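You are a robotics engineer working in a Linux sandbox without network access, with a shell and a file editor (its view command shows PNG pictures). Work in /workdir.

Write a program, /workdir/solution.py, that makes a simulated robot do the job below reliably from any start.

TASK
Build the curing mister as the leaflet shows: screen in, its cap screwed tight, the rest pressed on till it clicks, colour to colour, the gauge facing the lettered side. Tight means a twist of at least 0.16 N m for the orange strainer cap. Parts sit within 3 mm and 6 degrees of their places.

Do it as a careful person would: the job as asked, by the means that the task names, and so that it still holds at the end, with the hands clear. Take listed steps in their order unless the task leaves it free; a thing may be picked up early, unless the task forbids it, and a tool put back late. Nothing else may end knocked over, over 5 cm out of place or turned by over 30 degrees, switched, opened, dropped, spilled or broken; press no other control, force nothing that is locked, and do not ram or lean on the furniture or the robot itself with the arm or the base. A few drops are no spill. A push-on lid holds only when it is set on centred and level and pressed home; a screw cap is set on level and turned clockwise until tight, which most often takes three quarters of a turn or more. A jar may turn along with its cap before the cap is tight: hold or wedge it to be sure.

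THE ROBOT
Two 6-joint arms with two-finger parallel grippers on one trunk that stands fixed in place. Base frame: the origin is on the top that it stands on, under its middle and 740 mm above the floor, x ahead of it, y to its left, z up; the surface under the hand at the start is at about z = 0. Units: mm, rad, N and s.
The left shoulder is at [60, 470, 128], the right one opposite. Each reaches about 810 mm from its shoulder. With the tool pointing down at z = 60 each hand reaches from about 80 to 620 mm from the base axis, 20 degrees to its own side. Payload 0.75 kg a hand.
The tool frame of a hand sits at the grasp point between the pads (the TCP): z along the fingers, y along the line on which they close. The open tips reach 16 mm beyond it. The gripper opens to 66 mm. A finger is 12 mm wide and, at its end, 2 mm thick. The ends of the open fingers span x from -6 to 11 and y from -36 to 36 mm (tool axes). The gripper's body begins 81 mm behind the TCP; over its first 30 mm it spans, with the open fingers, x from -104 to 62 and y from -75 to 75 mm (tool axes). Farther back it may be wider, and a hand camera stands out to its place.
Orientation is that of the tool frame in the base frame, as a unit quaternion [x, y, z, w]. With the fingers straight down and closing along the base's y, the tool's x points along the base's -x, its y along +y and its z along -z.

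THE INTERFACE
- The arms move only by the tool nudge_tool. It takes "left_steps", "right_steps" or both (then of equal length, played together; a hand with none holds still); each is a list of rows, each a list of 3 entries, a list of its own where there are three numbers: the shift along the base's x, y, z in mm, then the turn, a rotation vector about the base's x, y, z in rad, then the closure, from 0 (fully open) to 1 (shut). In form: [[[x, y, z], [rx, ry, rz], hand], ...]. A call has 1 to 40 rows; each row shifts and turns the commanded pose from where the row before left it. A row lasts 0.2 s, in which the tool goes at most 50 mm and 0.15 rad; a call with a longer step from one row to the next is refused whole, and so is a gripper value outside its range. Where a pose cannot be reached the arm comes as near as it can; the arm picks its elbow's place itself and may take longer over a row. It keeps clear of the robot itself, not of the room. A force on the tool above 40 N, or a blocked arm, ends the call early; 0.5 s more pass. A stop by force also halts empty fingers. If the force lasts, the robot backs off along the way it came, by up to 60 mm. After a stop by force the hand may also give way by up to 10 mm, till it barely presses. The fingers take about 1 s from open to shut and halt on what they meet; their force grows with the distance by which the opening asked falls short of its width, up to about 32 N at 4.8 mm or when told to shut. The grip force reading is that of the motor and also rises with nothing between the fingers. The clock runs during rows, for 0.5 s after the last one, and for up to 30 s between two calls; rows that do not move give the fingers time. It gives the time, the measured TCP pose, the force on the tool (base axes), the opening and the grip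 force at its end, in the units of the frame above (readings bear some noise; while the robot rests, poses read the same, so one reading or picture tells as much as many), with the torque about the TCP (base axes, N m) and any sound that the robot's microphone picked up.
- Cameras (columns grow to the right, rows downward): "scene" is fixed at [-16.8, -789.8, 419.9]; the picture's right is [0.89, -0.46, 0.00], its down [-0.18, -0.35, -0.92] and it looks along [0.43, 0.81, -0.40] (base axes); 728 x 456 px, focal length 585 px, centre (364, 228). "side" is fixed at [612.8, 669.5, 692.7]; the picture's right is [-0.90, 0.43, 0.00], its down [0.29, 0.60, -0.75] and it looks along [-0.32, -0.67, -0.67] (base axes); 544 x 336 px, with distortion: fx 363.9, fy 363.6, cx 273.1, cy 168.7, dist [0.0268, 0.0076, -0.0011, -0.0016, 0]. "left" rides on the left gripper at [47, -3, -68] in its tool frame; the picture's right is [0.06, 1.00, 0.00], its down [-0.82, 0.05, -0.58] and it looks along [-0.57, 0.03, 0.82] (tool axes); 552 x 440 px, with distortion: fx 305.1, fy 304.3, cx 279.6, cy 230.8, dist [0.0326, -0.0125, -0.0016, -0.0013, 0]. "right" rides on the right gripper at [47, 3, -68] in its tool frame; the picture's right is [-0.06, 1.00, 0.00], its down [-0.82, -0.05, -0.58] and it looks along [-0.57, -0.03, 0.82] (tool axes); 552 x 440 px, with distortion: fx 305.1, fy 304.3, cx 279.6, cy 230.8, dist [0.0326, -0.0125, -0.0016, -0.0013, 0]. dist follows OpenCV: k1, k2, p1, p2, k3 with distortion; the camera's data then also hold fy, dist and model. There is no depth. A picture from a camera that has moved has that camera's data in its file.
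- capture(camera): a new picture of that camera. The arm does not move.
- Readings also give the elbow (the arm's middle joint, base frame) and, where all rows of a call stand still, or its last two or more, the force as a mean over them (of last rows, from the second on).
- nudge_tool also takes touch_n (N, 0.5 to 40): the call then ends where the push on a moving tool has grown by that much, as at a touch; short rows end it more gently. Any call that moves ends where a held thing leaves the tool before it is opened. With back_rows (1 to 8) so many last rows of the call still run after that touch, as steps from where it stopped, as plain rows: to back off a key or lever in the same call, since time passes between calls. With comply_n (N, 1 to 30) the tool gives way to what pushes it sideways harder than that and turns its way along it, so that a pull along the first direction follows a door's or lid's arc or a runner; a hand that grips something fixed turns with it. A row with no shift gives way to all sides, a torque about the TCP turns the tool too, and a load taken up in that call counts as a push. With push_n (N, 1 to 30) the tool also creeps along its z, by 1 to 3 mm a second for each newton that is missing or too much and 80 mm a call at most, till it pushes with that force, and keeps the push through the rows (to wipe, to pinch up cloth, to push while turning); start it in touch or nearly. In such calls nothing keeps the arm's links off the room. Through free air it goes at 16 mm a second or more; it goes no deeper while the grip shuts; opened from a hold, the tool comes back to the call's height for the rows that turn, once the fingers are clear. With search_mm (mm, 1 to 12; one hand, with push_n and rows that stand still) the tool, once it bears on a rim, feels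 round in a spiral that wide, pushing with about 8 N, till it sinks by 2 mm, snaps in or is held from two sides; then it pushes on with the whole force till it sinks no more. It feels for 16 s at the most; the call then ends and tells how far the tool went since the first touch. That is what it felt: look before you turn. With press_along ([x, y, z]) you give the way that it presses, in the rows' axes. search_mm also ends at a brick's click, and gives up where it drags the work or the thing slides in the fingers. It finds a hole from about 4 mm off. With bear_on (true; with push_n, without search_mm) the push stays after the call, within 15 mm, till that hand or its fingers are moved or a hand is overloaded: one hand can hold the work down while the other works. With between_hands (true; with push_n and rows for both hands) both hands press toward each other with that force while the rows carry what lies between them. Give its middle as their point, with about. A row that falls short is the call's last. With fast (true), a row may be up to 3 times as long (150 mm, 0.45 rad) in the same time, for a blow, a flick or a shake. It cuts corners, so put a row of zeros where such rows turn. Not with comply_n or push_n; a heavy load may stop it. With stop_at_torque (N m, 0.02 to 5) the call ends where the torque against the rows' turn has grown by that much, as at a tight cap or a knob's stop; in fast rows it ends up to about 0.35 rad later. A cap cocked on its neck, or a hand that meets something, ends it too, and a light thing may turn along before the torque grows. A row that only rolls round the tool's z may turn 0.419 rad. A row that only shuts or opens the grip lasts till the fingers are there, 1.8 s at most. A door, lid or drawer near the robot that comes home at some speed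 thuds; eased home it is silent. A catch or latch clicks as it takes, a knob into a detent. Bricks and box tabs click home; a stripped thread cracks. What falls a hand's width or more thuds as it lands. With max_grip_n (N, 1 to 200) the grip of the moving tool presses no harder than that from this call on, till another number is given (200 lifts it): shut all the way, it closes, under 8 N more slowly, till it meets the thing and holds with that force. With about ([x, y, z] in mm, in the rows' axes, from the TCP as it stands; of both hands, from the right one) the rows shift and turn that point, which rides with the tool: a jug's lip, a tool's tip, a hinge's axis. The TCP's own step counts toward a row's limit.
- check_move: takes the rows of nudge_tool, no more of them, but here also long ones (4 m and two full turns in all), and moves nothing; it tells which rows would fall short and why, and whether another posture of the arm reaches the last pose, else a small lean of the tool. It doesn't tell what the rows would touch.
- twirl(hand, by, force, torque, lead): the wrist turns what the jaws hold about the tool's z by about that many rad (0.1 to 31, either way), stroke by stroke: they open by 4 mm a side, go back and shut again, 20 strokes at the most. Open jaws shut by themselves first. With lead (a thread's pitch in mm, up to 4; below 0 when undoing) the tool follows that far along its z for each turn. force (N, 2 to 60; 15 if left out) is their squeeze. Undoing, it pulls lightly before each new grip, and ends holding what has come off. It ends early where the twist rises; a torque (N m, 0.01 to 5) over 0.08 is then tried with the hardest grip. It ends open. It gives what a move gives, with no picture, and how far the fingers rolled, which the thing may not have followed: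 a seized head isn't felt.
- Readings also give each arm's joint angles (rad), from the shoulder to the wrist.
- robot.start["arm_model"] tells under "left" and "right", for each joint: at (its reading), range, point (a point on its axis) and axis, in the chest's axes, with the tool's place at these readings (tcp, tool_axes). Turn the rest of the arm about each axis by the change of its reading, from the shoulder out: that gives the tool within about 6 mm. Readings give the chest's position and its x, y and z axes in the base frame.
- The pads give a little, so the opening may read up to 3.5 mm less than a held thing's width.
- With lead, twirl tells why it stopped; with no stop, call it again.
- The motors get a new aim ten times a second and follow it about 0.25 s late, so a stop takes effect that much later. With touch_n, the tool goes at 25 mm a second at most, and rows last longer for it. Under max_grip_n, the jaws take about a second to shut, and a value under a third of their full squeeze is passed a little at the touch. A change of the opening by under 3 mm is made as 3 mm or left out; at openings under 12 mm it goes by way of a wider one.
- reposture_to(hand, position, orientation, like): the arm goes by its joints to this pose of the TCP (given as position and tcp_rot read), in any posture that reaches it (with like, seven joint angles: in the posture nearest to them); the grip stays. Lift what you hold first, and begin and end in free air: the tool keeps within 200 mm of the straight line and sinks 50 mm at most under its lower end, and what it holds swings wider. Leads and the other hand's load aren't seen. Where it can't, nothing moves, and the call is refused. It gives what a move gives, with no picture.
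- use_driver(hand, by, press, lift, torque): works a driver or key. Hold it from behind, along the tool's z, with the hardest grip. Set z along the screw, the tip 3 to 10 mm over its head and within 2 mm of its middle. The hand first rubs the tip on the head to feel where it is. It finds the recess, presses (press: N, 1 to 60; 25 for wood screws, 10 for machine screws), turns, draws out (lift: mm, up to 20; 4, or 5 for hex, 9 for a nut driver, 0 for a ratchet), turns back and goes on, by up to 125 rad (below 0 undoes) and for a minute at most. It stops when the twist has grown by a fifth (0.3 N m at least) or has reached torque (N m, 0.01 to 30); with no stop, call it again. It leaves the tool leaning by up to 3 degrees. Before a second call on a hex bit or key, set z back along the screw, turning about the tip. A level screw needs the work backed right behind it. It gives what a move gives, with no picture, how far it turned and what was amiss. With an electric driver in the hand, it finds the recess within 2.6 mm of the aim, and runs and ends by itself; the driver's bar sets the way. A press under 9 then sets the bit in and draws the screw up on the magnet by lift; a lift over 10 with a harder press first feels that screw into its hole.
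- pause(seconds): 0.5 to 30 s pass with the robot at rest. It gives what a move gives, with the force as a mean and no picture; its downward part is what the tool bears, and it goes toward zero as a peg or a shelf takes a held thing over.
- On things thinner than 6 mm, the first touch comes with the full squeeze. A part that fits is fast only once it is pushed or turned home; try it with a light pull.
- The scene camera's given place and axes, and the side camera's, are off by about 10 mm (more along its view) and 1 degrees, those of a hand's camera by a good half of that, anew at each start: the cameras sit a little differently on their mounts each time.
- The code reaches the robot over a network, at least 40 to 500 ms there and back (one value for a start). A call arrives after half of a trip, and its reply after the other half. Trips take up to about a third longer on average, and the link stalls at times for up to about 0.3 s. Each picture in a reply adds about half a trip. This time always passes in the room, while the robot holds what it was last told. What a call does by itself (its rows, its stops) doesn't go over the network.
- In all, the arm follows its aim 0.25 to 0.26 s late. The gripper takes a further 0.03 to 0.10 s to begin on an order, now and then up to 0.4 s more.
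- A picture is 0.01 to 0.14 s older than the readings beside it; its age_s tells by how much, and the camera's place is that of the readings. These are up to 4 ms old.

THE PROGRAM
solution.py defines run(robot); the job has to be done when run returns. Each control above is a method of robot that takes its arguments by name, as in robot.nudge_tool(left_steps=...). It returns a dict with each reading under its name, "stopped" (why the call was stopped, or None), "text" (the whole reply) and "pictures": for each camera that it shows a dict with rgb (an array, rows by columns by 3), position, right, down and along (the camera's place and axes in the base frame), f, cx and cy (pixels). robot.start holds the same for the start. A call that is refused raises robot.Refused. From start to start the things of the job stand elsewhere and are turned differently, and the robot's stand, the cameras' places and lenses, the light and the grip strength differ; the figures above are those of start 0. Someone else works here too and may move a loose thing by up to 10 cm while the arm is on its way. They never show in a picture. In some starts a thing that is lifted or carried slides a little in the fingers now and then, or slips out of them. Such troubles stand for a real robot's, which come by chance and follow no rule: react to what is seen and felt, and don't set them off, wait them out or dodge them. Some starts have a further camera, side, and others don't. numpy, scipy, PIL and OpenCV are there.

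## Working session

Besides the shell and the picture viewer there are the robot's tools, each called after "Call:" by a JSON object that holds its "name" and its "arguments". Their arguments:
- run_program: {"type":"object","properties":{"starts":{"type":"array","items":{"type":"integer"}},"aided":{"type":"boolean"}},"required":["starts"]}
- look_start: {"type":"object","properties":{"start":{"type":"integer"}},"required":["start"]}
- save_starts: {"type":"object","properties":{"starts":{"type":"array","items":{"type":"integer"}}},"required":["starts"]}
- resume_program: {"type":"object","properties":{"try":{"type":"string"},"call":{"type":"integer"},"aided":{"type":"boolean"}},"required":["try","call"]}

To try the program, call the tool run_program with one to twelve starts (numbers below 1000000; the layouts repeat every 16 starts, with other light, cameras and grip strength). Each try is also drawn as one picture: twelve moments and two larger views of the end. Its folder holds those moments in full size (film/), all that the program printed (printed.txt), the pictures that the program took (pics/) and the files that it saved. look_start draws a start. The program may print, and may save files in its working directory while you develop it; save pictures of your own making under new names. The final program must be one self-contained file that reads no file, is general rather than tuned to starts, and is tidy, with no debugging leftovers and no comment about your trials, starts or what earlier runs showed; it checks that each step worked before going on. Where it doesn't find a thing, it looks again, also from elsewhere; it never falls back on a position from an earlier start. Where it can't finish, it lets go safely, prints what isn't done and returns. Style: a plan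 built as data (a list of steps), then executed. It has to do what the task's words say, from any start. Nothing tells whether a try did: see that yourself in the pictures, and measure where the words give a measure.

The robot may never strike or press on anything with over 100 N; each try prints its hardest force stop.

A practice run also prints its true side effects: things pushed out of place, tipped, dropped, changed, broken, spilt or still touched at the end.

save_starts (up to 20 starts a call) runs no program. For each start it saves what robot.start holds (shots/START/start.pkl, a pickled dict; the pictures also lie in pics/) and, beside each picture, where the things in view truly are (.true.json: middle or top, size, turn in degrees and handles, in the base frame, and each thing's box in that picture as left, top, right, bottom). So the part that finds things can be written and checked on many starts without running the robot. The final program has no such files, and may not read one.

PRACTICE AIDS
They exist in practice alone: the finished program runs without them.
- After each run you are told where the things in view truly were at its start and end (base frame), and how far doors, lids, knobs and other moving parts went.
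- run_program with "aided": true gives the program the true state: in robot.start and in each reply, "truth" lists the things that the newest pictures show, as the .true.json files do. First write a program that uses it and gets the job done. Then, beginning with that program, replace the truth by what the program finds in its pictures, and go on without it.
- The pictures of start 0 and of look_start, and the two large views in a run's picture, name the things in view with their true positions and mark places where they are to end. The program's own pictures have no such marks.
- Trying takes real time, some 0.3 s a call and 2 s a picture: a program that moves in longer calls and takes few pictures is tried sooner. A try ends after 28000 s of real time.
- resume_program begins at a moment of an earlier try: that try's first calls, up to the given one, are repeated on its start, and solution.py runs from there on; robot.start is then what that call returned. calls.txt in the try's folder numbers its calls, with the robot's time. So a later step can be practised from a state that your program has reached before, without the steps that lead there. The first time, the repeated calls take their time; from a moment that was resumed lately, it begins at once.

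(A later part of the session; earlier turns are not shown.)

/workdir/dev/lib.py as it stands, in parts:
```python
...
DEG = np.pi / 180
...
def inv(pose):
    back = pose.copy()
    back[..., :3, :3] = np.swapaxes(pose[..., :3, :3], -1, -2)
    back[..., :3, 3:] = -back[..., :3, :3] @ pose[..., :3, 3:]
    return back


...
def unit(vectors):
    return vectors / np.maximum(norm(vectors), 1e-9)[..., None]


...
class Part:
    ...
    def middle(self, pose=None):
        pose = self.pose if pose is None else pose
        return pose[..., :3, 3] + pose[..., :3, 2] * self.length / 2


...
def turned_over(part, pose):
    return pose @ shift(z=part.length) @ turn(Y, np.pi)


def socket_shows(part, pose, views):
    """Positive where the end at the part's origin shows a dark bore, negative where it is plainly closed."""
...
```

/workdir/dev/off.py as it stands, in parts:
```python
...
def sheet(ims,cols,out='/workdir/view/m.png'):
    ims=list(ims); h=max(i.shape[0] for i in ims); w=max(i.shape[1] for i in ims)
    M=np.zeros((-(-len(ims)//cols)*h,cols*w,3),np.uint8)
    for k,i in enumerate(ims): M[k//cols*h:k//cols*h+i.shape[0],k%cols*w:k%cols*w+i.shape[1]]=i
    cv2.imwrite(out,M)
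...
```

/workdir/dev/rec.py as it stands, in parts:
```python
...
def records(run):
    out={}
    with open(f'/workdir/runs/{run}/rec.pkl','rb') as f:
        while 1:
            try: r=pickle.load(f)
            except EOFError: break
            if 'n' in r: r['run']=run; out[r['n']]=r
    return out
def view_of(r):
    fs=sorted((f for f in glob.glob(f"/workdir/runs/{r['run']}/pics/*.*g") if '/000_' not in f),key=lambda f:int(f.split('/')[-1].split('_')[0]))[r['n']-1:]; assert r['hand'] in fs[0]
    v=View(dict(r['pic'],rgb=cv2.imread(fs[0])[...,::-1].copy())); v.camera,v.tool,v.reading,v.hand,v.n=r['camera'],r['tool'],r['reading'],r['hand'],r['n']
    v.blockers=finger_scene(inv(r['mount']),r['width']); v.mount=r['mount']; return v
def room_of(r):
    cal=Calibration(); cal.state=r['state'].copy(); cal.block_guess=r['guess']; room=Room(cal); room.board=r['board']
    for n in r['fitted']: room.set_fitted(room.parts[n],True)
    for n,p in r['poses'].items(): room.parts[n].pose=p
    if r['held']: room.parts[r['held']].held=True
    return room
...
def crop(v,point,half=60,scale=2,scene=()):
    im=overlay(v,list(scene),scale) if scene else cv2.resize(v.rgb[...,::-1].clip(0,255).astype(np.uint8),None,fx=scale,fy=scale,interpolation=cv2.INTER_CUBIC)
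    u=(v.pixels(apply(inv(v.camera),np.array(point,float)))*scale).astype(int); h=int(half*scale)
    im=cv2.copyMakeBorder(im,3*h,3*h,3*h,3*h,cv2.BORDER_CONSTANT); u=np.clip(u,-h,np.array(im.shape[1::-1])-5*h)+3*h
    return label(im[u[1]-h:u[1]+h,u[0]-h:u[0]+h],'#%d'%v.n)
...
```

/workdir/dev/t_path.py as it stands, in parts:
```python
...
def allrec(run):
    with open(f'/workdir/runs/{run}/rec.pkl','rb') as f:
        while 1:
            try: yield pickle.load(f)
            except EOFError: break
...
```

```bash
cd /workdir; sed -n 232,300p runs/022_start52/log.txt | cut -c1-200; echo ......; sed -n 352,395p runs/022_start52/log.txt | cut -c1-200; grep -n heard runs/022_start52/log.txt | cut -c1-120
```

```text
 496   878   42     take_in> #80 True sup 0.92 n 536 moved [-0.2 -0.1  0.4 -0. ]
 496   878   42    fit_on_seat> #80 [-0.4 -0.1  0.6  0.1 -0.3 -0. ]
 496   878   42   sits_right> True err [-0.8 -4.8 -0.1] tilt 0/0 TRUE off [1. 1. 0.] tilt 0 yaw 91 blk [367.0, 19.0] 89.0
 496   878   42  press_on> DONE red riser
 496   878   42  press_on green nozzle
 496   878   42   inspect green nozzle
 503   893   44    locate> #82 green nozzle 0.97 err [-1.9 -4.8 -0.6] tilt 90/90
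 503   893   45   route> right lean 44 r 10 cost 6.0 spot None
 503   893   45   pick green nozzle
 507   902   45    judge #83 0.97 moved [-1.  -0.8 -0.3  0.6  1.3 -0. ] err [-2.9 -5.6 -1.3] tilt 92/90
 508   904   45    settle> True [0.5 0.1 1.1]
 513   910   45    settle> False [-0.5  0.1  0.9]
 516   914   45    find_in_hand> #84 sup 0.72 n 96 change [ 0.4  0.3 -1.4 -1.1 -1.4  1.1] y 0.2 w 17.9 err [-2.6 -5.3 -1.1] tilt 90/90
 516   914   45   lower_onto 
 519   921   46    find_in_hand> #85 sup 0.82 n 99 change [-0.   0.  -0.  -0.3  0.   0.3] y 0.2 w 17.9 err [ 1.5 -5.9  0.2] tilt 1/1
 519   921   46    take_in> #85 True sup 0.91 n 57 moved [ 0.4 -0.2  0.5 -0.1]
 521   923   46    find_in_hand> #86 sup 0.83 n 98 change [-0.1  0.   0.2 -0.1 -0.   0.1] y 0.3 w 17.9 err [ 1.8 -5.   0.3] tilt 0/1
 521   923   46    take_in> #86 True sup 0.90 n 84 moved [-0.2 -0.2  0.6  0.1]
 521   923   46    settle> True [-0.2  0.5  1.8]
 522   929   46    wiggle_to> over [0.2 1.4 9.5] entry 10.0 F [-1.3, -4.2, 7.2] T [-0.12, -0.19, -0.03] w 17.9
 523   935   46    wiggle_to> over [-1.2 -0.   4.5] entry 10.0 F [-6.6, -14.0, 0.4] T [0.49, -0.2, 0.02] w 17.9
 523   935   46   press_home lean 43 q2 0.96
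 524   936   46    push over [-1.1  0.2  4. ] tilt [ 0.1  0.1 -0. ] F [4.0, 8.4, 12.7] T [-0.09, -0.13, 0.01] w 17.9
 525   937   46    push over [-1.7  0.4  3.2] tilt [-0.1  0.2 -0. ] F [10.6, 21.7, 21.3] T [-0.28, 0.01, 0.02] w 17.9
 526   938   46    push over [-2.9  1.   2.2] tilt [-0.5  0.3 -0.1] F [3.1, 6.5, 17.6] T [0.7, -0.36, 0.04] w 17.9
 529   940   46    find_in_hand> #87 sup 0.83 n 90 change [ -3.1  -0.3   1.5   1.5 -12.9  -0.9] y 0.0 w 17.9 err [ 1.7 -4.3  0.2] tilt 12/11
 529   940   46    take_in> #87 True sup 0.94 n 86 moved [-0.4 -0.5  0.8  0. ]
 529   940   46    press_on_ledge green nozzle
 533   946   46     push over [-0.3 -0.3 20. ] tilt [-0.5  0.7 -0.3] F [-10.5, -23.0, -8.1] T [0.35, -0.14, 0.02] w 32.7
 534   947   46      push over [-2.1 -1.1 18. ] tilt [-1.   1.2 -0.1] F [-7.2, -16.4, -4.0] T [0.31, -0.21, -0.03] w 32.7
 535   948   46      push over [-0.7  0.  21.6] tilt [-0.7  0.7 -0. ] F [-8.9, -20.8, -5.4] T [-0.2, 0.19, 0.05] w 32.7
 536   950   46      push over [-1.7  0.5 18.2] tilt [-0.6  0.7 -0.2] F [12.3, 27.3, 5.0] T [-0.34, 0.19, 0.05] w 32.7
 537   950   46      push over [-0.5 -0.5 19.1] tilt [-0.7  0.2 -0.3] F [13.1, 26.9, 5.3] T [-0.3, 0.24, 0.02] w 32.7
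 537   950   46     settle> False [ 1.  -0.1 -0. ]
 539   953   46     push over [-1.2 -0.6 17.7] tilt [-0.7  0.1  0.2] F [0.7, 1.6, 9.9] T [0.27, -0.11, 0.06] w 17.5
 540   954   46     push over [-2.4 -2.2 14.3] tilt [-1.4  0.3  0.3] F [10.0, 19.2, 19.6] T [-0.01, -0.05, 0.05] w 17.5
 541   956   46     push over [-2.8 -3.1 13.6] tilt [-1.7  0.4  0.3] F [2.7, 7.3, 16.1] T [0.7, -0.39, 0.07] w 17.5
 542   957   46     push over [-3.3 -5.9  7.4] tilt [-2.7  1.   0.1] F [1.1, 4.7, 17.3] T [0.7, -0.41, 0.06] w 17.9
 542   957   46   press_home> True
 542   957   46   let_go F [1.1, 4.7, 17.3] T [0.7, -0.41, 0.06] w 17.9
 547   963   46     take_in> #88 True sup 1.00 n 72 moved [ 0.9 -1.6  2.7  1. ]
 547   963   46    fit_on_seat> #88 [-0.   0.4  1.7  1.8 -1.3 -0. ]
 547   963   46   sits_right> True err [ 1.9 -4.1 -1.9] tilt 0/7 TRUE off [-0. -1.  2.] tilt 7 yaw 169 blk [367.0, 18.0] 89.0
 547   963   46   SETBACK in press_on it does not click
 547   963   46  recover 
 549   966   46  press_on yellow nozzle
 549   966   46   inspect yellow nozzle
 556   980   47    locate> #90 yellow nozzle 0.93 err [-4.8 -5.8 -3.6] tilt 90/90
 556   980   48   route> right lean -95 r 10 cost 11.3 spot (array([ 482., -300.,   22.]), array([-0.,  1.,  0.]))
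 556   980   48   pick yellow nozzle
 560   989   48    judge #91 0.87 moved [ 0.  -0.4  0.2 -0.  -0.2 -0.7] err [-4.8 -6.  -3.4] tilt 90/90
 561   991   48    settle> True [0.3 0.7 0.5]
 563   993   48    settle> True [ 0.2 -0.3 -0.1]
 566   997   48    find_in_hand> #92 sup 0.96 n 95 change [ 0.2 -0.  -0.   0.   0.6 -0. ] y 0.0 w 17.9 err [-4.5 -6.2 -3. ] tilt 90/90
 566   997   48   set_down [ 482.12 -300.14   21.5 ]
 569  1002   48    find_in_hand> #93 sup 0.95 n 95 change [ 0.  -0.  -0.1 -0.  -0.   0.1] y -0.0 w 17.9 err [-2.9 -5.7 -2.2] tilt 90/90
 570  1004   48    settle> True [-1.   0.1  1.6]
 572  1008   48    let_go F [2.9, 1.0, 14.1] T [-0.21, 0.44, 0.11] w 17.9
 577  1013   48    judge #94 0.95 moved [-1.4 -0.5 -1.8 -0.1 -0.   0.4] err [-2.5 -5.6 -2.4] tilt 90/90
 577  1013   49   route> right lean -34 r 10 cost 5.4 spot None
 577  1013   49   pick yellow nozzle
 580  1020   50    judge #95 0.91 moved [-0.5 -1.1 -1.  -0.  -0.  -0.6] err [-2.9 -6.8 -3.3] tilt 90/90
 581  1022   50    settle> True [0.7 1.3 1.9]
 586  1028   50    settle> False [ 0.3 -0.1  2.3]
 589  1031   50    find_in_hand> #96 sup 0.95 n 143 change [ 0.7 -0.4 -0.2  0.8  1.   0.5] y -0.4 w 17.9 err [-2.8 -6.7 -2.9] tilt 89/89
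 589  1031   50   lower_onto 
 594  1051   50    find_in_hand> #97 sup 0.99 n 120 change [ 0.5  0.3 -0.  -0.4  0.8 -0.2] y -0.1 w 17.9 err [ 1.6 -4.6  0.2] tilt 1/1
 594  1051   50    take_in> #97 True sup 0.89 n 445 moved [-0.   0.5 -1.8  0.1]
 596  1054   50    find_in_hand> #98 sup 0.99 n 117 change [-0.1  0.1 -0.2 -0.1 -0.6 -0.1] y -0.0 w 17.9 err [ 1.5 -4.5  0.1] tilt 0/1
......
 666  1171   55     settle> True [-0.5  0.8  1.4]
 668  1174   55     !! stopped None heard snap
 668  1174   55     push over [ 0.9  0.4 19.2] tilt [ 0.1 -0.3  0.1] F [1.2, 1.3, 11.8] T [0.26, -0.11, 0.07] w 6.8
 668  1174   55   press_home> True
 668  1174   55   let_go F [1.2, 1.3, 11.8] T [0.26, -0.11, 0.07] w 6.8
 673  1180   55     take_in> #111 True sup 0.90 n 724 moved [ 0.2 -0.3  0.3 -0. ]
 673  1180   55    fit_on_seat> #111 [ 0.5  0.  -0.5  0.1 -1.  -0. ]
 673  1180   55   sits_right> True err [ 0.2 -4.1 -0.1] tilt 0/1 TRUE off [-0.  1.  0.] tilt 1 yaw 21 blk [366.0, 16.0] 89.0
 673  1180   55  press_on> DONE red nozzle
 673  1180   55  press_on green nozzle
 673  1180   55   inspect green nozzle
 683  1203   56    locate> #113 green nozzle 0.92 err [ 0.4 -4.  -0.3] tilt 4/4
 683  1203   56   route> left lean 0 r 10 cost 1.2 spot None
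 683  1203   56   pick green nozzle
 687  1208   56    judge #114 0.98 moved [ 0.3 -0.1 -0.4 -0.2 -0.5 -0. ] err [ 0.6 -4.  -0.7] tilt 5/4
 688  1209   56    settle> True [-0.9  0.5 -0.1]
 689  1211   56    settle> True [ 0.1 -0.3  0.9]
 690  1212   56    !! stopped None heard snap
 691  1212   56    find_in_hand> #115 sup 0.84 n 98 change [-0.3  0.7  0.4 -3.4  1.8  0.1] y 0.6 w 17.5 err [ 1.4 -4.1 -0.8] tilt 3/4
 691  1212   56   press_home lean 5 q2 1.36
 692  1214   56    push over [0.7 0.1 0.1] tilt [-0.  0.  0.] F [-3.1, 2.0, 9.6] T [-0.05, -0.05, 0.0] w 17.5
 693  1215   56    push over [ 0.7  0.1 -0.2] tilt [-0.1  0.1 -0.2] F [-5.6, 5.2, 13.0] T [-0.17, -0.09, 0.03] w 17.5
 694  1216   56    push over [ 0.9  0.2 -0.5] tilt [-0.1  0.1 -0.2] F [1.8, -1.8, 22.9] T [0.21, 0.44, -0.01] w 17.5
 695  1217   56    push over [ 1.   0.2 -0.7] tilt [-0.1  0.1 -0.1] F [-2.5, 4.4, 20.6] T [-0.18, 0.12, -0.06] w 17.5
 696  1218   56    push over [ 1.1  0.2 -0.9] tilt [-0.1  0.1 -0.1] F [-4.4, 6.9, 23.9] T [-0.24, -0.03, -0.1] w 17.5
 697  1219   56    push over [ 0.9  0.2 -1.3] tilt [-0.   0.3 -0. ] F [-7.0, 10.2, 23.4] T [-0.35, -0.16, -0.11] w 17.5
 700  1221   56    find_in_hand> #116 sup 0.72 n 97 change [ 0.1 -0.4 -1.   2.1  2.5 -0.2] y 0.2 w 17.5 err [ 1.3 -4.1 -0.4] tilt 0/1
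 700  1221   56    take_in> #116 True sup 0.89 n 346 moved [ 1.1  0.1 -0.4  0. ]
 700  1221   56    press_on_ledge green nozzle
 704  1227   56     push over [ 0.7  0.4 19.9] tilt [-0.1  0.2 -0.1] F [-1.1, -0.3, -8.2] T [-0.26, -0.25, -0.04] w 33.4
 704  1227   56     settle> True [0.9 0.1 0.8]
 706  1230   56     push over [ 1.1  0.3 21.9] tilt [-1.4 -0.9 -0.3] F [5.7, -8.5, 25.1] T [0.19, 0.28, -0.02] w 0.0
 707  1231   56     push over [ 1.2  0.1 21.8] tilt [-1.5 -1.  -0.1] F [6.0, -9.3, 31.0] T [0.18, 0.3, -0.04] w 0.0
 707  1231   56   press_home> True
 707  1231   56   let_go F [6.0, -9.3, 31.0] T [0.18, 0.3, -0.04] w 0.0
 712  1237   57     take_in> #117 True sup 0.89 n 324 moved [ 1.1 -0.2 -0.3  0. ]
 712  1237   57    fit_on_seat> #117 [ 0.5  0.6 -0.5  1.   0.6  0. ]
 712  1237   57   sits_right> True err [ 0.9 -5.   0.1] tilt 0/1 TRUE off [-0.  1.  0.] tilt 1 yaw 171 blk [366.0, 16.0] 89.0
 712  1237   57   SETBACK in press_on it does not click
 712  1237   57  recover 
 714  1239   57  press_on green nozzle
 714  1239   57   inspect green nozzle
 722  1250   57    locate> #119 green nozzle 0.89 err [ 1.  -4.7  0.1] tilt 1/1
 722  1250   57   route> left lean 0 r 10 cost 1.4 spot None
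174: 424   748   37    !! stopped None heard snap
201: 458   808   39    !! stopped None heard snap
228: 491   872   42    !! stopped None heard snap
306: 599  1062   50    !! stopped None heard snap
353: 668  1174   55     !! stopped None heard snap
369: 690  1212   56    !! stopped None heard snap
483: 834  1410   62     !! stopped None heard snap
535: 923  1570   69    !! stopped None heard snap
562: 964  1649   73    !! stopped None heard snap
589:1003  1719   76    !! stopped None heard snap
632:1070  1855   85    !! stopped None heard snap
677:1139  1999   97    !! stopped None heard snap
710:1181  2063   98     !! stopped stopped in row 3 (left hand): the force on the tool passed its limit at 40 N (the rea
```

```bash
cd /workdir/dev; cat > t_capend.py <<'EOF'
from t_path import *
ims=[]
for run,ns in (('022_start53',(49,50,51,52,53,54)),('022_start49',(33,34,35,36,37,38,39,40))):
    R=records(run)
    pose=None
    for n in ns:
        r=R[n]; v=view_of(r); room=room_of(r); p=room.parts['strainer cap']
        nxt=[R[m] for m in range(n,n+4) if 'strainer cap' in R[m]['poses']]
        P=r['tool']@r['grasp'] if r['held'] else R[ns[2]]['poses']['strainer cap']
        seen=inv(v.camera)@P
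        print(run,n,'facing %.2f'%(unit(seen[:3,3])@seen[:3,2]),'shows %.3f %.3f'%(socket_shows(p,P,[v]),socket_shows(p,turned_over(p,P),[v])),P[:3,2].round(2),r['truth'].get('strainer cap',{}).get('yaw'))
        ims.append(crop(v,p.middle(P),90,1.3))
sheet(ims,5)
EOF
grep -n "def sheet" -A8 off.py; python3 t_capend.py
```

```text
13:def sheet(ims,cols,out='/workdir/view/m.png'):
14-    ims=list(ims); h=max(i.shape[0] for i in ims); w=max(i.shape[1] for i in ims)
15-    M=np.zeros((-(-len(ims)//cols)*h,cols*w,3),np.uint8)
16-    for k,i in enumerate(ims): M[k//cols*h:k//cols*h+i.shape[0],k%cols*w:k%cols*w+i.shape[1]]=i
17-    cv2.imwrite(out,M)
18-def label(im,s): im=np.ascontiguousarray(im); cv2.putText(im,s,(4,14),0,.45,(0,255,255),1,cv2.LINE_AA); return im
19-def load(run,verbose=True,tags=('survey','block')):
20-    L=[e for e in pickle.load(open(f'/workdir/runs/{run}/log.pkl','rb')) if e['tag'] in tags]
21-    V=[View(e['pic']) for e in L]; mount={}; cal=Calibration()
022_start53 49 facing -0.34 shows 0.000 0.000 [ 1.    0.09 -0.02] -86.0
022_start53 50 facing 0.47 shows 0.024 0.000 [ 1.    0.09 -0.02] -86.0
022_start53 51 facing -0.63 shows 0.000 0.041 [ 1.    0.09 -0.02] -86.0
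022_start53 52 facing -0.53 shows 0.000 0.000 [ 0.99  0.09 -0.1 ] -85.0
022_start53 53 facing -0.52 shows 0.000 0.000 [0.01 0.01 1.  ] -25.0
022_start53 54 facing -0.50 shows 0.000 0.000 [-0.03  0.    1.  ] -26.0
022_start49 33 facing 0.19 shows 0.000 0.000 [-1.   -0.07  0.01] -86.0
022_start49 34 facing -0.66 shows 0.000 -0.005 [-1.   -0.07  0.01] -86.0
022_start49 35 facing 0.06 shows 0.000 0.000 [-1.   -0.07  0.01] -86.0
022_start49 36 facing 0.00 shows 0.000 0.000 [-1.   -0.07  0.01] -86.0
022_start49 37 facing -0.70 shows 0.000 0.009 [-1.   -0.07  0.01] -86.0
022_start49 38 facing 0.78 shows 0.116 0.000 [-1.   -0.07  0.01] -86.0
022_start49 39 facing -0.94 shows 0.000 0.000 [1.   0.08 0.03] -86.0
022_start49 40 facing -0.93 shows 0.000 0.000 [ 0. -0.  1.] 128.0
```

View /workdir/view/m.png

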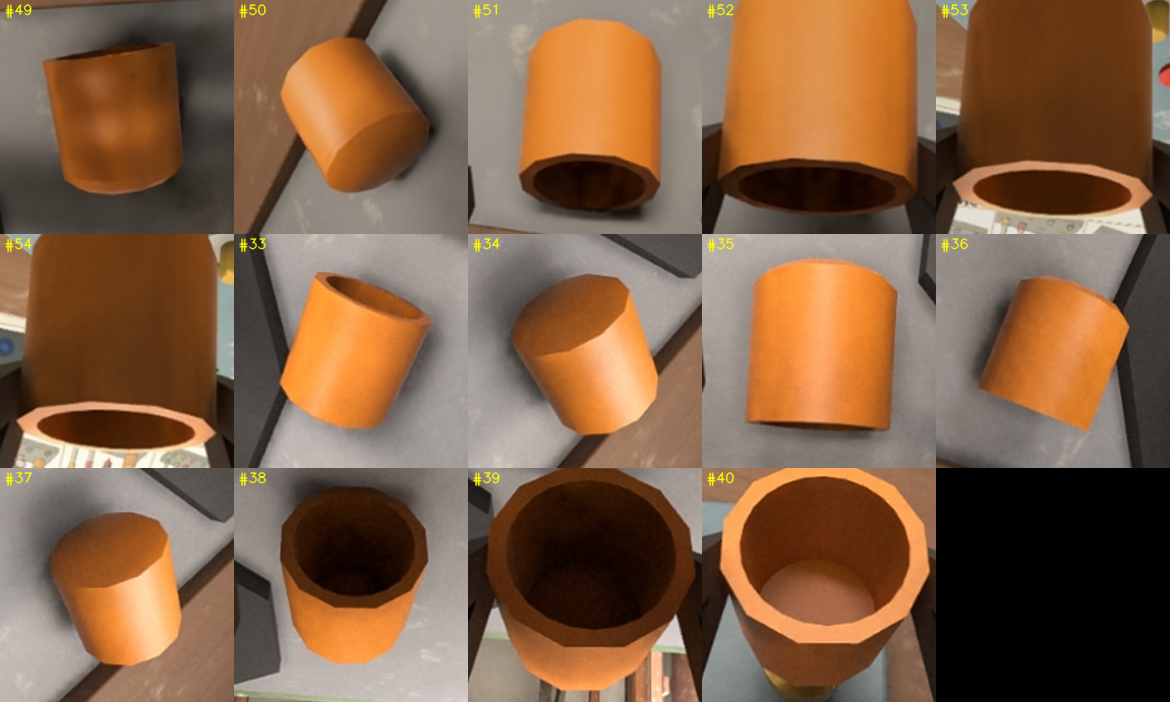

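```bash
cd /workdir/dev; cat > t_lagrange.py <<'EOF'
from t_path import *
np.set_printoptions(linewidth=220,suppress=True,precision=2)
for run in sorted(glob.glob('/workdir/runs/022*')):
    L=[l.split() for l in open(run+'/calls.txt') if l[0].isdigit()]
    t=np.array([float(l[1]) for l in L]); d=np.diff(t); k=np.array([l[3]=='reposture_to' for l in L[1:]])
    run=run.split('/')[-1]
    M=[r for r in allrec(run) if 'move' in r]
    S=np.array([r['lag'] for r in M]); E=np.array([r['q']-r['goal'] for r in M if r['ok'] and r['by']=='travel'])/DEG
    F=np.array([r['F'] for r in M if r['ok'] and r['by']=='travel'])
    print(run,'reposture n',k.sum(),'dur',np.percentile(d[k],[10,50,90,100]).round(1))
    print('  off min',S[:,:,0].min(0)/DEG,'max',S[:,:,0].max(0)/DEG); print('  fric min',S[:,:,1].min(0),'max',S[:,:,1].max(0))
    print('  travel err p95',np.percentile(abs(E),95,axis=0),'max',abs(E).max(0),'Fz',np.percentile(F[:,2],[0,5,95,100]))
EOF
python3 t_lagrange.py
```

```text
022_start48 reposture n 106 dur [ 1.1  1.3  1.6 14.4]
  off min [-0.28 -0.7  -1.14 -0.58 -0.43 -0.65] max [0.24 0.26 0.4  0.56 0.7  0.59]
  fric min [0.88 0.75 0.84 0.87 0.84 1.  ] max [1.19 1.22 1.89 1.33 2.17 1.63]
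  travel err p95 [0.32 0.51 0.75 0.56 0.55 0.62] max [0.78 0.65 1.47 1.01 1.02 0.83] Fz [-10.2   -7.83   7.28   8.5 ]
022_start49 reposture n 110 dur [ 0.8  0.9  1.2 10.7]
  off min [-0.33 -0.85 -1.36 -4.85 -2.9  -0.95] max [0.85 6.27 0.48 0.52 0.73 0.6 ]
  fric min [0.88 0.83 0.98 1.   0.82 0.79] max [1.36 1.74 1.99 2.59 2.09 2.36]
  travel err p95 [0.4  0.6  0.59 0.65 0.5  0.74] max [0.93 4.42 0.88 5.64 3.81 0.91] Fz [-8.9  -7.19  7.31 21.6 ]
022_start50 reposture n 151 dur [ 0.8  0.9  1.3 14.4]
  off min [-0.82 -0.88 -1.51 -0.75 -0.63 -0.83] max [0.6  0.48 1.01 0.74 0.94 0.84]
  fric min [1.   0.81 0.06 0.92 0.73 0.93] max [1.27 1.34 1.84 1.59 1.61 1.86]
  travel err p95 [0.57 0.63 1.12 0.73 0.67 0.72] max [0.89 0.85 1.88 0.98 0.99 0.95] Fz [-10.1   -8.38   6.86   9.8 ]
022_start51 reposture n 141 dur [ 0.8  0.9  1.2 13. ]
  off min [-0.66 -0.73 -1.48 -0.65 -0.46 -1.12] max [0.4  0.4  0.66 0.81 0.96 0.88]
  fric min [0.65 0.6  0.53 0.64 0.99 0.81] max [1.36 1.22 2.31 1.33 2.04 1.32]
  travel err p95 [0.52 0.64 0.81 0.73 0.62 0.8 ] max [0.87 0.81 1.7  1.   0.92 1.26] Fz [-10.5   -6.8    5.92   9.1 ]
022_start52 reposture n 143 dur [ 0.9  1.   1.4 20.5]
  off min [-0.29 -0.49 -1.6  -0.5  -0.39 -0.53] max [0.35 0.45 0.32 0.54 0.82 0.49]
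  fric min [0.94 0.71 0.63 1.   0.61 0.96] max [1.2  1.32 1.85 1.46 1.77 1.61]
  travel err p95 [0.3  0.44 0.53 0.58 0.53 0.5 ] max [0.62 0.7  1.23 0.75 0.92 0.73] Fz [-9.9 -7.5  7.   7.5]
022_start53 reposture n 69 dur [ 1.   1.1  1.7 20.9]
  off min [-24.24  -0.59 -14.68 -34.62 -44.74 -53.7 ] max [21.05 65.71 68.46 22.18  1.71 49.88]
  fric min [0.98 0.78 1.   0.99 0.98 0.98] max [ 2.62 16.98  6.57  3.46  8.11  6.7 ]
  travel err p95 [ 9.53  4.21  3.68  7.11  6.62 11.45] max [ 26.22  37.48  33.17  35.01  20.38 109.92] Fz [-9.9 -7.6  6.7  7.8]
022_start54 reposture n 116 dur [ 1.   1.2  1.4 13.8]
  off min [-0.47 -0.72 -0.88 -0.65 -0.45 -0.59] max [0.37 0.38 0.3  0.74 0.7  0.73]
  fric min [1.   0.84 0.31 0.85 0.93 1.  ] max [1.22 1.17 1.71 1.34 1.72 1.71]
  travel err p95 [0.32 0.55 0.61 0.63 0.57 0.62] max [0.5  0.83 0.88 1.03 0.67 0.87] Fz [-9.9  -7.5   6.74  7.8 ]
022_start55 reposture n 108 dur [ 0.9  1.   1.4 11.4]
  off min [-0.38 -0.69 -0.95 -0.64 -0.46 -0.6 ] max [0.6  0.49 0.42 0.62 0.69 0.71]
  fric min [0.7  0.69 0.76 0.88 0.97 0.97] max [1.12 1.25 2.68 1.36 2.24 1.81]
  travel err p95 [0.39 0.61 0.79 0.55 0.61 0.64] max [0.66 0.7  1.11 0.76 0.76 0.93] Fz [-9.   -7.28  6.3   7.8 ]
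```

```bash
cd /workdir; sed -n 128,262p runs/022_start50/log.txt | grep -v "settle>\|take_in>\|push over\|let_go" | cut -c1-190
```

```text
 364   593   27   grip_cap> h -1.1 w 41.3 TRUE off [-1. -0.  0.] tilt 0 yaw 166 blk [370.0, 73.0] -177.0
 366   597   27   turn_cap> [nan nan nan nan nan nan nan nan nan] w 40.8
 370   602   27  screw_on> DONE strainer cap
 370   602   27  press_on green riser
 370   602   27   inspect green riser
 378   619   28    locate> #55 green riser 0.90 err [-1.6  1.2  2. ] tilt 0/0
 378   619   28   route> NO ROUTE
 378   619   28   make_room green riser
 378   619   28    inspect red riser
 384   629   28     locate> #57 red riser 0.90 err [-1.7 -0.6  1.9] tilt 92/92
 384   629   29    route> right lean 126 r 10 cost 8.1 spot (array([ 265., -121.,   23.]), array([-0.6,  0.8, -0. ]))
 384   629   29    pick red riser
 388   640   29     judge #58 0.88 moved [-1.4  1.2  2.5 -0.1 -0.1 -0. ] err [-3.1  0.6  4.3] tilt 92/92
 394   648   29     find_in_hand> #59 sup 0.93 n 153 change [-1.  -0.4  0.7 -0.7 -0.  -1. ] y -0.3 w 19.8 err [-4.3  1.8  5.2] tilt 92/91
 394   648   29    set_down [ 264.88 -121.46   22.84]
 397   654   30     find_in_hand> #60 sup 0.87 n 153 change [-0.  -0.   0.1  0.   0.   0. ] y -0.4 w 19.8 err [-3.9  1.   1.9] tilt 91/91
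 407   668   30     judge #61 0.89 moved [ 2.1  2.   1.4 -0.4 -0.3  0.3] err [-3.7  0.7  1.1] tilt 92/92
 407   668   30   route> NO ROUTE
 407   668   30   make_room green riser
 407   668   30    inspect yellow nozzle
 415   689   31     locate> #63 yellow nozzle 0.94 err [-3.3  0.2  2.1] tilt 92/90
 415   689   32    route> right lean 112 r 10 cost 9.8 spot (array([ 223., -152.,   22.]), array([-0.5,  0.9,  0. ]))
 415   689   32    pick yellow nozzle
 419   695   32     judge #64 0.99 moved [ 2.   0.7 -0.2 -0.2 -1.6  0.1] err [-1.2  1.   2.3] tilt 91/90
 424   702   32     find_in_hand> #65 sup 0.92 n 90 change [-0.2 -0.1 -0.   0.  -1.   0. ] y -0.1 w 17.9 err [-0.8  1.6  3.2] tilt 90/90
 424   702   32    set_down [ 222.99 -152.44   21.5 ]
 427   708   33     find_in_hand> #66 sup 0.91 n 85 change [0.  0.  0.5 0.  0.9 0.1] y -0.1 w 17.8 err [-3.8  0.9  0.9] tilt 91/90
 434   718   33     judge #67 0.98 moved [ 3.6  1.1  1.5 -1.1 -0.6 -0.1] err [-3.   0.3  0.7] tilt 91/90
 434   718   33   route> NO ROUTE
 434   718   33   make_room green riser
 434   718   34    route> right lean -44 r 10 cost 6.7 spot (array([116., 182.,   0.]), array([0., 0., 1.]))
 434   718   34    pick red riser
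 437   727   34     judge #68 0.80 moved [3.2 1.5 1.  0.3 0.2 0. ] err [-0.6  2.3  2.3] tilt 91/92
 443   735   34     find_in_hand> #69 sup 0.95 n 191 change [-1.1  0.   0.5 -0.3 -0.3 -0.3] y 0.0 w 19.8 err [-0.6  2.   2.7] tilt 92/92
 443   735   34    set_down [115.93 182.5    0.  ]
 446   743   35     find_in_hand> #70 sup 0.82 n 191 change [ 0.2 -0.   0.1  0.   0.1  0. ] y -0.0 w 19.8 err [ 1.1 -1.  -1.7] tilt 1/1
 454   753   35     judge #71 0.88 moved [-0.2  0.8 -2.2  0.1  0.1 -0. ] err [ 0.6 -0.2 -2.2] tilt 0/0
 454   753   35   route> NO ROUTE
 454   753   35   make_room green riser
 454   753   35    inspect red nozzle
 461   767   36     locate> #73 red nozzle 0.96 err [-2.7 -1.1  2.7] tilt 91/90
 461   767   37    route> right lean 78 r 10 cost 8.2 spot (array([ 328., -134.,   22.]), array([-0.7,  0.7,  0. ]))
 461   767   37    pick red nozzle
 465   777   37     judge #74 0.98 moved [ 2.   2.7 -0.3 -0.1 -1.9  0.2] err [-0.7  1.7  2.9] tilt 89/90
 472   786   37     find_in_hand> #75 sup 0.83 n 96 change [ 0.6 -0.1 -0.4  0.   0.3 -0.2] y -0.1 w 17.9 err [-0.6  2.4  2.9] tilt 90/90
 472   786   37    set_down [ 327.65 -134.08   21.5 ]
 475   795   38     find_in_hand> #76 sup 0.89 n 95 change [-0.2 -0.   0.1 -0.   0.1  0.1] y -0.1 w 17.9 err [-4.1  0.2  1.2] tilt 90/89
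 482   804   38     judge #77 1.00 moved [ 2.1  1.2  0.5  0.4  0.4 -0.1] err [-3.6  0.2  1.1] tilt 89/90
 482   804   38   route> NO ROUTE
 482   804   38   make_room green riser
 482   804   38    inspect green nozzle
 489   820   41     locate> #79 green nozzle 0.96 err [-3.6  2.6  3.1] tilt 90/90
 489   820   42    route> right lean 44 r 10 cost 5.2 spot (array([110., -44.,   0.]), array([0., 0., 1.]))
 489   820   42    pick green nozzle
 493   828   42     judge #80 0.98 moved [ 2.4 -0.4 -1.5  0.6  1.8 -0.2] err [-1.1  2.2  1.1] tilt 92/90
 499   836   42     find_in_hand> #81 sup 0.79 n 97 change [-0.3 -0.1 -0.3  0.2 -1.6 -0.2] y -0.0 w 17.9 err [-0.7  2.7  2.6] tilt 91/90
 499   836   42    set_down [110.44 -44.14   0.  ]
 503   856   45     find_in_hand> #82 sup 0.90 n 98 change [-0.2 -0.   0.2 -0.  -0.4  0. ] y -0.1 w 17.9 err [-1.  -0.4  0.8] tilt 0/1
 511   867   45     judge #83 0.99 moved [ 0.7  1.8  0.4 -0.3 -0.3  0. ] err [-1.2 -0.8  0.4] tilt 0/0
 511   867   45   route> NO ROUTE
 511   867   45   make_room green riser
 511   867   45    SETBACK in make_room no grip leads to the seat
 511   867   45  recover 
 513   870   45  press_on yellow riser
 513   870   45   survey 
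 513   870   45    find_block 
 541   917   47    find_block 
 568   958   55    locate> #99 green riser 0.87 err [-4.1 -0.7  2.6] tilt 0/0; green nozzle 0.97 err [-0.9  0.1  0. ] tilt 0/0; red knob 0.97 err [-3.6 -0.8 -0. ] tilt 180/180; green knob 0.
 568   958   55    locate> #99 
 568   958   55   survey> board [351.68  50.52] missing []
 568   958   55   inspect yellow riser
 574   977   56    locate> #101 yellow riser 0.82 err [-3.9  0.5  2.6] tilt 1/0
 574   977   56   route> right lean 34 r 10 cost 2.0 spot None
 574   977   56   pick yellow riser
 578   986   58    judge #102 0.87 moved [ 0.8 -0.3  0.5  0.   0.7 -0. ] err [-2.5  0.2  3.1] tilt 0/0
 584   994   58    find_in_hand> #103 sup 0.82 n 196 change [-1.7 -0.   1.1 -0.2 -0.1  0.1] y -0.0 w 19.8 err [-3.6  0.2  3.3] tilt 1/1
 584   994   58   lower_onto 
 587  1003   59    find_in_hand> #104 sup 0.79 n 194 change [-0.  -0.1  0.3  0.1  0.5 -0.1] y -0.1 w 19.8 err [-2.   1.   0.8] tilt 1/1
 589  1005   60    find_in_hand> #105 sup 0.85 n 195 change [ 0.1  0.  -0.1 -0.   0.3  0. ] y -0.1 w 19.8 err [-1.1  1.2  0.3] tilt 0/1
 592  1013   60    wiggle_to> over [2.4 2.6 1.4] entry 10.5 F [-1.2, -2.7, 4.7] T [0.08, -0.02, -0.03] w 19.8
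 592  1013   60   press_home lean 33 q2 1.61
 596  1018   60    !! stopped None heard snap
 596  1018   60   press_home> True
 601  1023   60    fit_on_seat> #106 [-0.1 -0.4  0.4  1.5 -0.8 -0. ]
 601  1023   60   sits_right> True err [-2.  -0.  -0.4] tilt 0/0 TRUE off [-0.  1.  0.] tilt 0 yaw -12 blk [367.0, 69.0] -176.0
 601  1023   60  press_on> DONE yellow riser
 601  1023   60  press_on red riser
 601  1023   60   inspect red riser
 609  1038   60    locate> #108 red riser 0.82 err [ 0.   0.  -0.7] tilt 0/0
 609  1038   61   route> left lean 0 r 10 cost 1.0 spot None
 609  1038   61   pick red riser
 614  1051   61    judge #109 0.70 moved [-0.5 -0.   1.1  0.2 -0.2 -0. ] err [-0.5 -0.1  0.5] tilt 0/0
 619  1058   61    find_in_hand> #110 sup 0.87 n 209 change [ 0.   0.2  0.9 -0.4  0.1  0. ] y 0.2 w 19.6 err [-0.  -1.5  0.4] tilt 1/1
 619  1058   61   lower_onto 
 622  1064   62    find_in_hand> #111 sup 0.90 n 166 change [-0.1 -0.1 -0.1  0.1 -0.1  0. ] y 0.1 w 19.6 err [-2.5 -2.1 -0.5] tilt 0/0
 624  1066   62    find_in_hand> #112 sup 0.89 n 188 change [ 0.1 -0.  -0.   0.1  0.2 -0. ] y 0.1 w 19.6 err [-1.8 -1.5  0.1] tilt 0/0
```

```bash
cd /workdir; sed -n 22,95p runs/022_start51/log.txt | grep -v "settle>\|push over\|let_go" | cut -c1-190
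```

```text
  84   134   17   pick screen
  88   145   17    judge #27 0.81 moved [ 2.   1.9 -0.1  1.4 -0.4 -0. ] err [-1.9  0.6 -1.6] tilt 1/0
  93   153   17    find_in_hand> #28 sup 0.89 n 132 change [-0.3  0.2  0.3 -0.2 -0.9  0. ] y -0.0 w 20.7 err [-1.6  0.7 -1.2] tilt 1/0
  93   153   17   lower_onto 
  96   161   18    find_in_hand> #29 sup 0.86 n 132 change [ 0.4 -0.  -0.3  0.   0.2 -0. ] y -0.1 w 20.7 err [-6.6 -3.6 -1.6] tilt 0/2
  96   161   18    take_in> #29 True sup 0.88 n 156 moved [-0.4 -0.4 -0.  -0. ]
  98   164   18    find_in_hand> #30 sup 0.84 n 130 change [ 0.   0.  -0.  -0.1  0.   0. ] y -0.0 w 20.7 err [-5.7 -3.6 -1. ] tilt 0/2
  98   164   18    take_in> #30 True sup 0.91 n 151 moved [ 0.1 -0.1  0.1  0. ]
 101   172   18    wiggle_to> over [ 0.8 -1.  16.6] entry 22.0 F [10.7, -11.8, 11.0] T [0.08, 0.13, 0.02] w 20.7
 103   174   18     find_in_hand> #31 sup 0.79 n 119 change [ 3.   0.2 -9.2 -0.5 14.3  0.1] y 0.2 w 20.7 err [-5.1 -3.9 -0.9] tilt 13/16
 103   174   18     take_in> #31 True sup 0.84 n 154 moved [ 0.2 -0.4 -1.3  0.1]
 103   174   18    slides_in> False [ 1.08 -0.05 18.73]
 105   176   18    find_in_hand> #32 sup 0.87 n 139 change [-0.4 -0.1 -0.7  0.1  0.8 -0.1] y 0.1 w 20.7 err [-5.3 -3.8  0.1] tilt 1/4
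 105   176   18    take_in> #32 True sup 0.92 n 130 moved [ 0.4 -1.2 -0.8  0.4]
 105   176   18    SETBACK in lower_onto it has shifted in the fingers
 105   176   18  recover 
 108   181   18   put_aside 
 108   181   18    set_down [473.13 341.6   12.  ]
 117   193   19     judge #33 0.88 moved [ 0.3 -0.7 -1.8 -0.3 -1.2  0. ] err [-1.5 -3.5 -1.8] tilt 1/0
 117   193   19  drop_in screen
 117   193   19   route> left lean 12 r 11 cost 2.3 spot None
 117   193   19   pick screen
 120   196   19    judge #34 0.81 moved [-1.1  0.2  0.1 -0.2 -0.3 -0. ] err [-2.7 -3.2 -1.7] tilt 2/0
 129   207   19    find_in_hand> #35 sup 0.83 n 138 change [-0.7  0.3 -0.2 -0.4 -0.   0.1] y -0.0 w 20.7 err [-2.5 -2.3 -0.8] tilt 2/1
 129   207   19   lower_onto 
 132   211   19    find_in_hand> #36 sup 0.89 n 137 change [ 0.1 -0.  -0.1 -0.   0.1  0. ] y -0.0 w 20.7 err [-6.6 -3.1 -1.3] tilt 0/1
 132   211   19    take_in> #36 True sup 0.93 n 124 moved [ 0.   0.3  0.3 -0.1]
 134   214   19    find_in_hand> #37 sup 0.84 n 135 change [-0.1 -0.  -0.   0.  -0.1 -0. ] y -0.1 w 20.7 err [-6.1 -2.7 -1.6] tilt 0/2
 134   214   19    take_in> #37 True sup 0.86 n 172 moved [ 0.1 -0.  -0.2  0. ]
 141   225   19    wiggle_to> over [ 0.7 -0.6 19. ] entry 22.0 F [-1.7, 2.0, 6.4] T [-0.17, -0.34, 0.0] w 20.7
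 143   228   19     find_in_hand> #38 sup 0.86 n 117 change [ 4.2  0.2 -7.1 -0.6 16.8  0.2] y 0.2 w 20.7 err [-5.6 -3.1 -0.6] tilt 15/18
 143   228   19     take_in> #38 True sup 0.89 n 142 moved [ 0.2 -0.2 -1.7  0. ]
 143   228   19    slides_in> False [ 0.18  0.24 18.23]
 145   230   20    find_in_hand> #39 sup 0.84 n 145 change [-0.   0.  -0.1 -0.1  0.2  0. ] y 0.2 w 20.7 err [-5.5 -3.  -0.2] tilt 0/3
 145   230   20    take_in> #39 True sup 0.92 n 130 moved [ 0.4 -1.1 -0.4  0.3]
 145   230   20    SETBACK in lower_onto it has shifted in the fingers
 145   230   20  recover 
 148   235   20   put_aside 
 148   235   20    set_down [ 144.21 -132.91    0.  ]
 158   249   20     judge #40 0.64 moved [ 0.5  0.9 -2.3 -1.  -0.3  0. ] err [-7.9 -1.  -2.3] tilt 1/0
 158   249   20  drop_in screen
 158   249   20   route> left lean 12 r 11 cost 3.0 spot None
 158   249   20   pick screen
 161   252   20    judge #41 0.70 moved [-0.3  1.5  0.2 -0.4 -0.1  0. ] err [-8.3  0.6 -2.1] tilt 1/0
 169   263   20    find_in_hand> #42 sup 0.83 n 128 change [-2.2  0.1 -0.1 -0.1 -0.2  0. ] y -0.1 w 20.7 err [-8.7  0.  -1.9] tilt 2/0
 169   263   20   lower_onto 
 172   267   20    find_in_hand> #43 sup 0.83 n 130 change [ 0.2  0.  -0.2  0.   0.2 -0. ] y -0.0 w 20.7 err [-6.2 -2.9 -1.2] tilt 1/2
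 172   267   20    take_in> #43 True sup 0.90 n 177 moved [-0.1  0.2  0.7 -0.1]
 174   269   21    find_in_hand> #44 sup 0.86 n 129 change [ 0.1  0.  -0.1 -0.   0.   0. ] y 0.0 w 20.7 err [-5.8 -2.6 -1.4] tilt 0/1
 174   269   21    take_in> #44 True sup 0.90 n 157 moved [-0.1  0.3  0.5 -0.1]
 177   277   21    wiggle_to> over [ 2.2 -1.6 10.2] entry 22.0 F [4.2, -6.6, 5.3] T [0.21, 0.28, 0.0] w 20.7
 179   279   21     find_in_hand> #45 sup 0.70 n 66 change [-2.2 -0.2 -0.5  0.2 -5.1 -0. ] y -0.2 w 20.7 err [-7.3 -1.2 -0.5] tilt 4/4
 179   279   21     take_in> #45 True sup 0.88 n 175 moved [ 0.  -0.4 -0.6  0.1]
 179   279   21    slides_in> True [-0.45  0.46  1.61]
 184   285   21     take_in> #46 True sup 0.89 n 178 moved [-0.1  0.2  0.5 -0.1]
 184   285   21    fit_on_seat> #46 [ 0.2 -0.2 -0.4 -0.4  0.1 -0. ]
 184   285   21   sits_right> True err [-7.6 -1.6 -0.1] tilt 0/0 TRUE off [-0. -0.  0.] tilt 0 yaw -180 blk [323.0, 78.0] -172.0
 184   285   21  drop_in> DONE screen
 184   285   21  screw_on strainer cap
 184   285   21   inspect strainer cap
```

```bash
cd /workdir; grep -n "survey>\|locate>" runs/022_start50/log.txt | head -8 | cut -c1-700
```

```text
14:  76   110   16   locate> #24 red knob 0.97 err [-3.3  0.8 -0.4] tilt 180/180; strainer cap 0.93 err [ 0.   1.  -0.5] tilt 0/0; green riser 0.75 err [-1.9  0.9  2.9] tilt 0/0; green nozzle 0.92 err [-2.8  1.2 -0.4] tilt 88/90; red riser 0.79 err [-1.5  1.   1.6] tilt 91/92; red nozzle 0.89 err [-2.5 -0.3  0.8] tilt 92/90; hose tail 0.84 err [ 0.2 -1.  -0.5] tilt 97/97; yellow nozzle 0.87 err [-1.5  1.3  0.9] tilt 89/90; yellow knob 0.84 err [-3.1  2.2 -1.4] tilt 0/0; green knob 0.83 err [-2.2  1.6 -3.2] tilt 0/0; screen 0.74 err [ 0.6 -0.6 -1.2] tilt 1/0; gauge 0.70 err [-0.2 -1.3  1.3] tilt 92/91; drain cap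 0.80 err [-0.2 -0.5  2.3] tilt 0/0
15:  76   110   18   locate> #24 
16:  76   110   18  survey> board [351.68  50.52] missing ['yellow riser']
19:  84   142   19    locate> #26 
21:  90   152   20    locate> #28 screen 0.70 err [-0.6  0.5 -0.1] tilt 0/0
23:  96   160   20    locate> #30 screen 0.69 err [-0.1  0.5  0.2] tilt 1/0
47: 133   224   22    locate> #38 strainer cap 0.91 err [ 0.2 -0.7 -0.5] tilt 0/0
134: 378   619   28    locate> #55 green riser 0.90 err [-1.6  1.2  2. ] tilt 0/0
```

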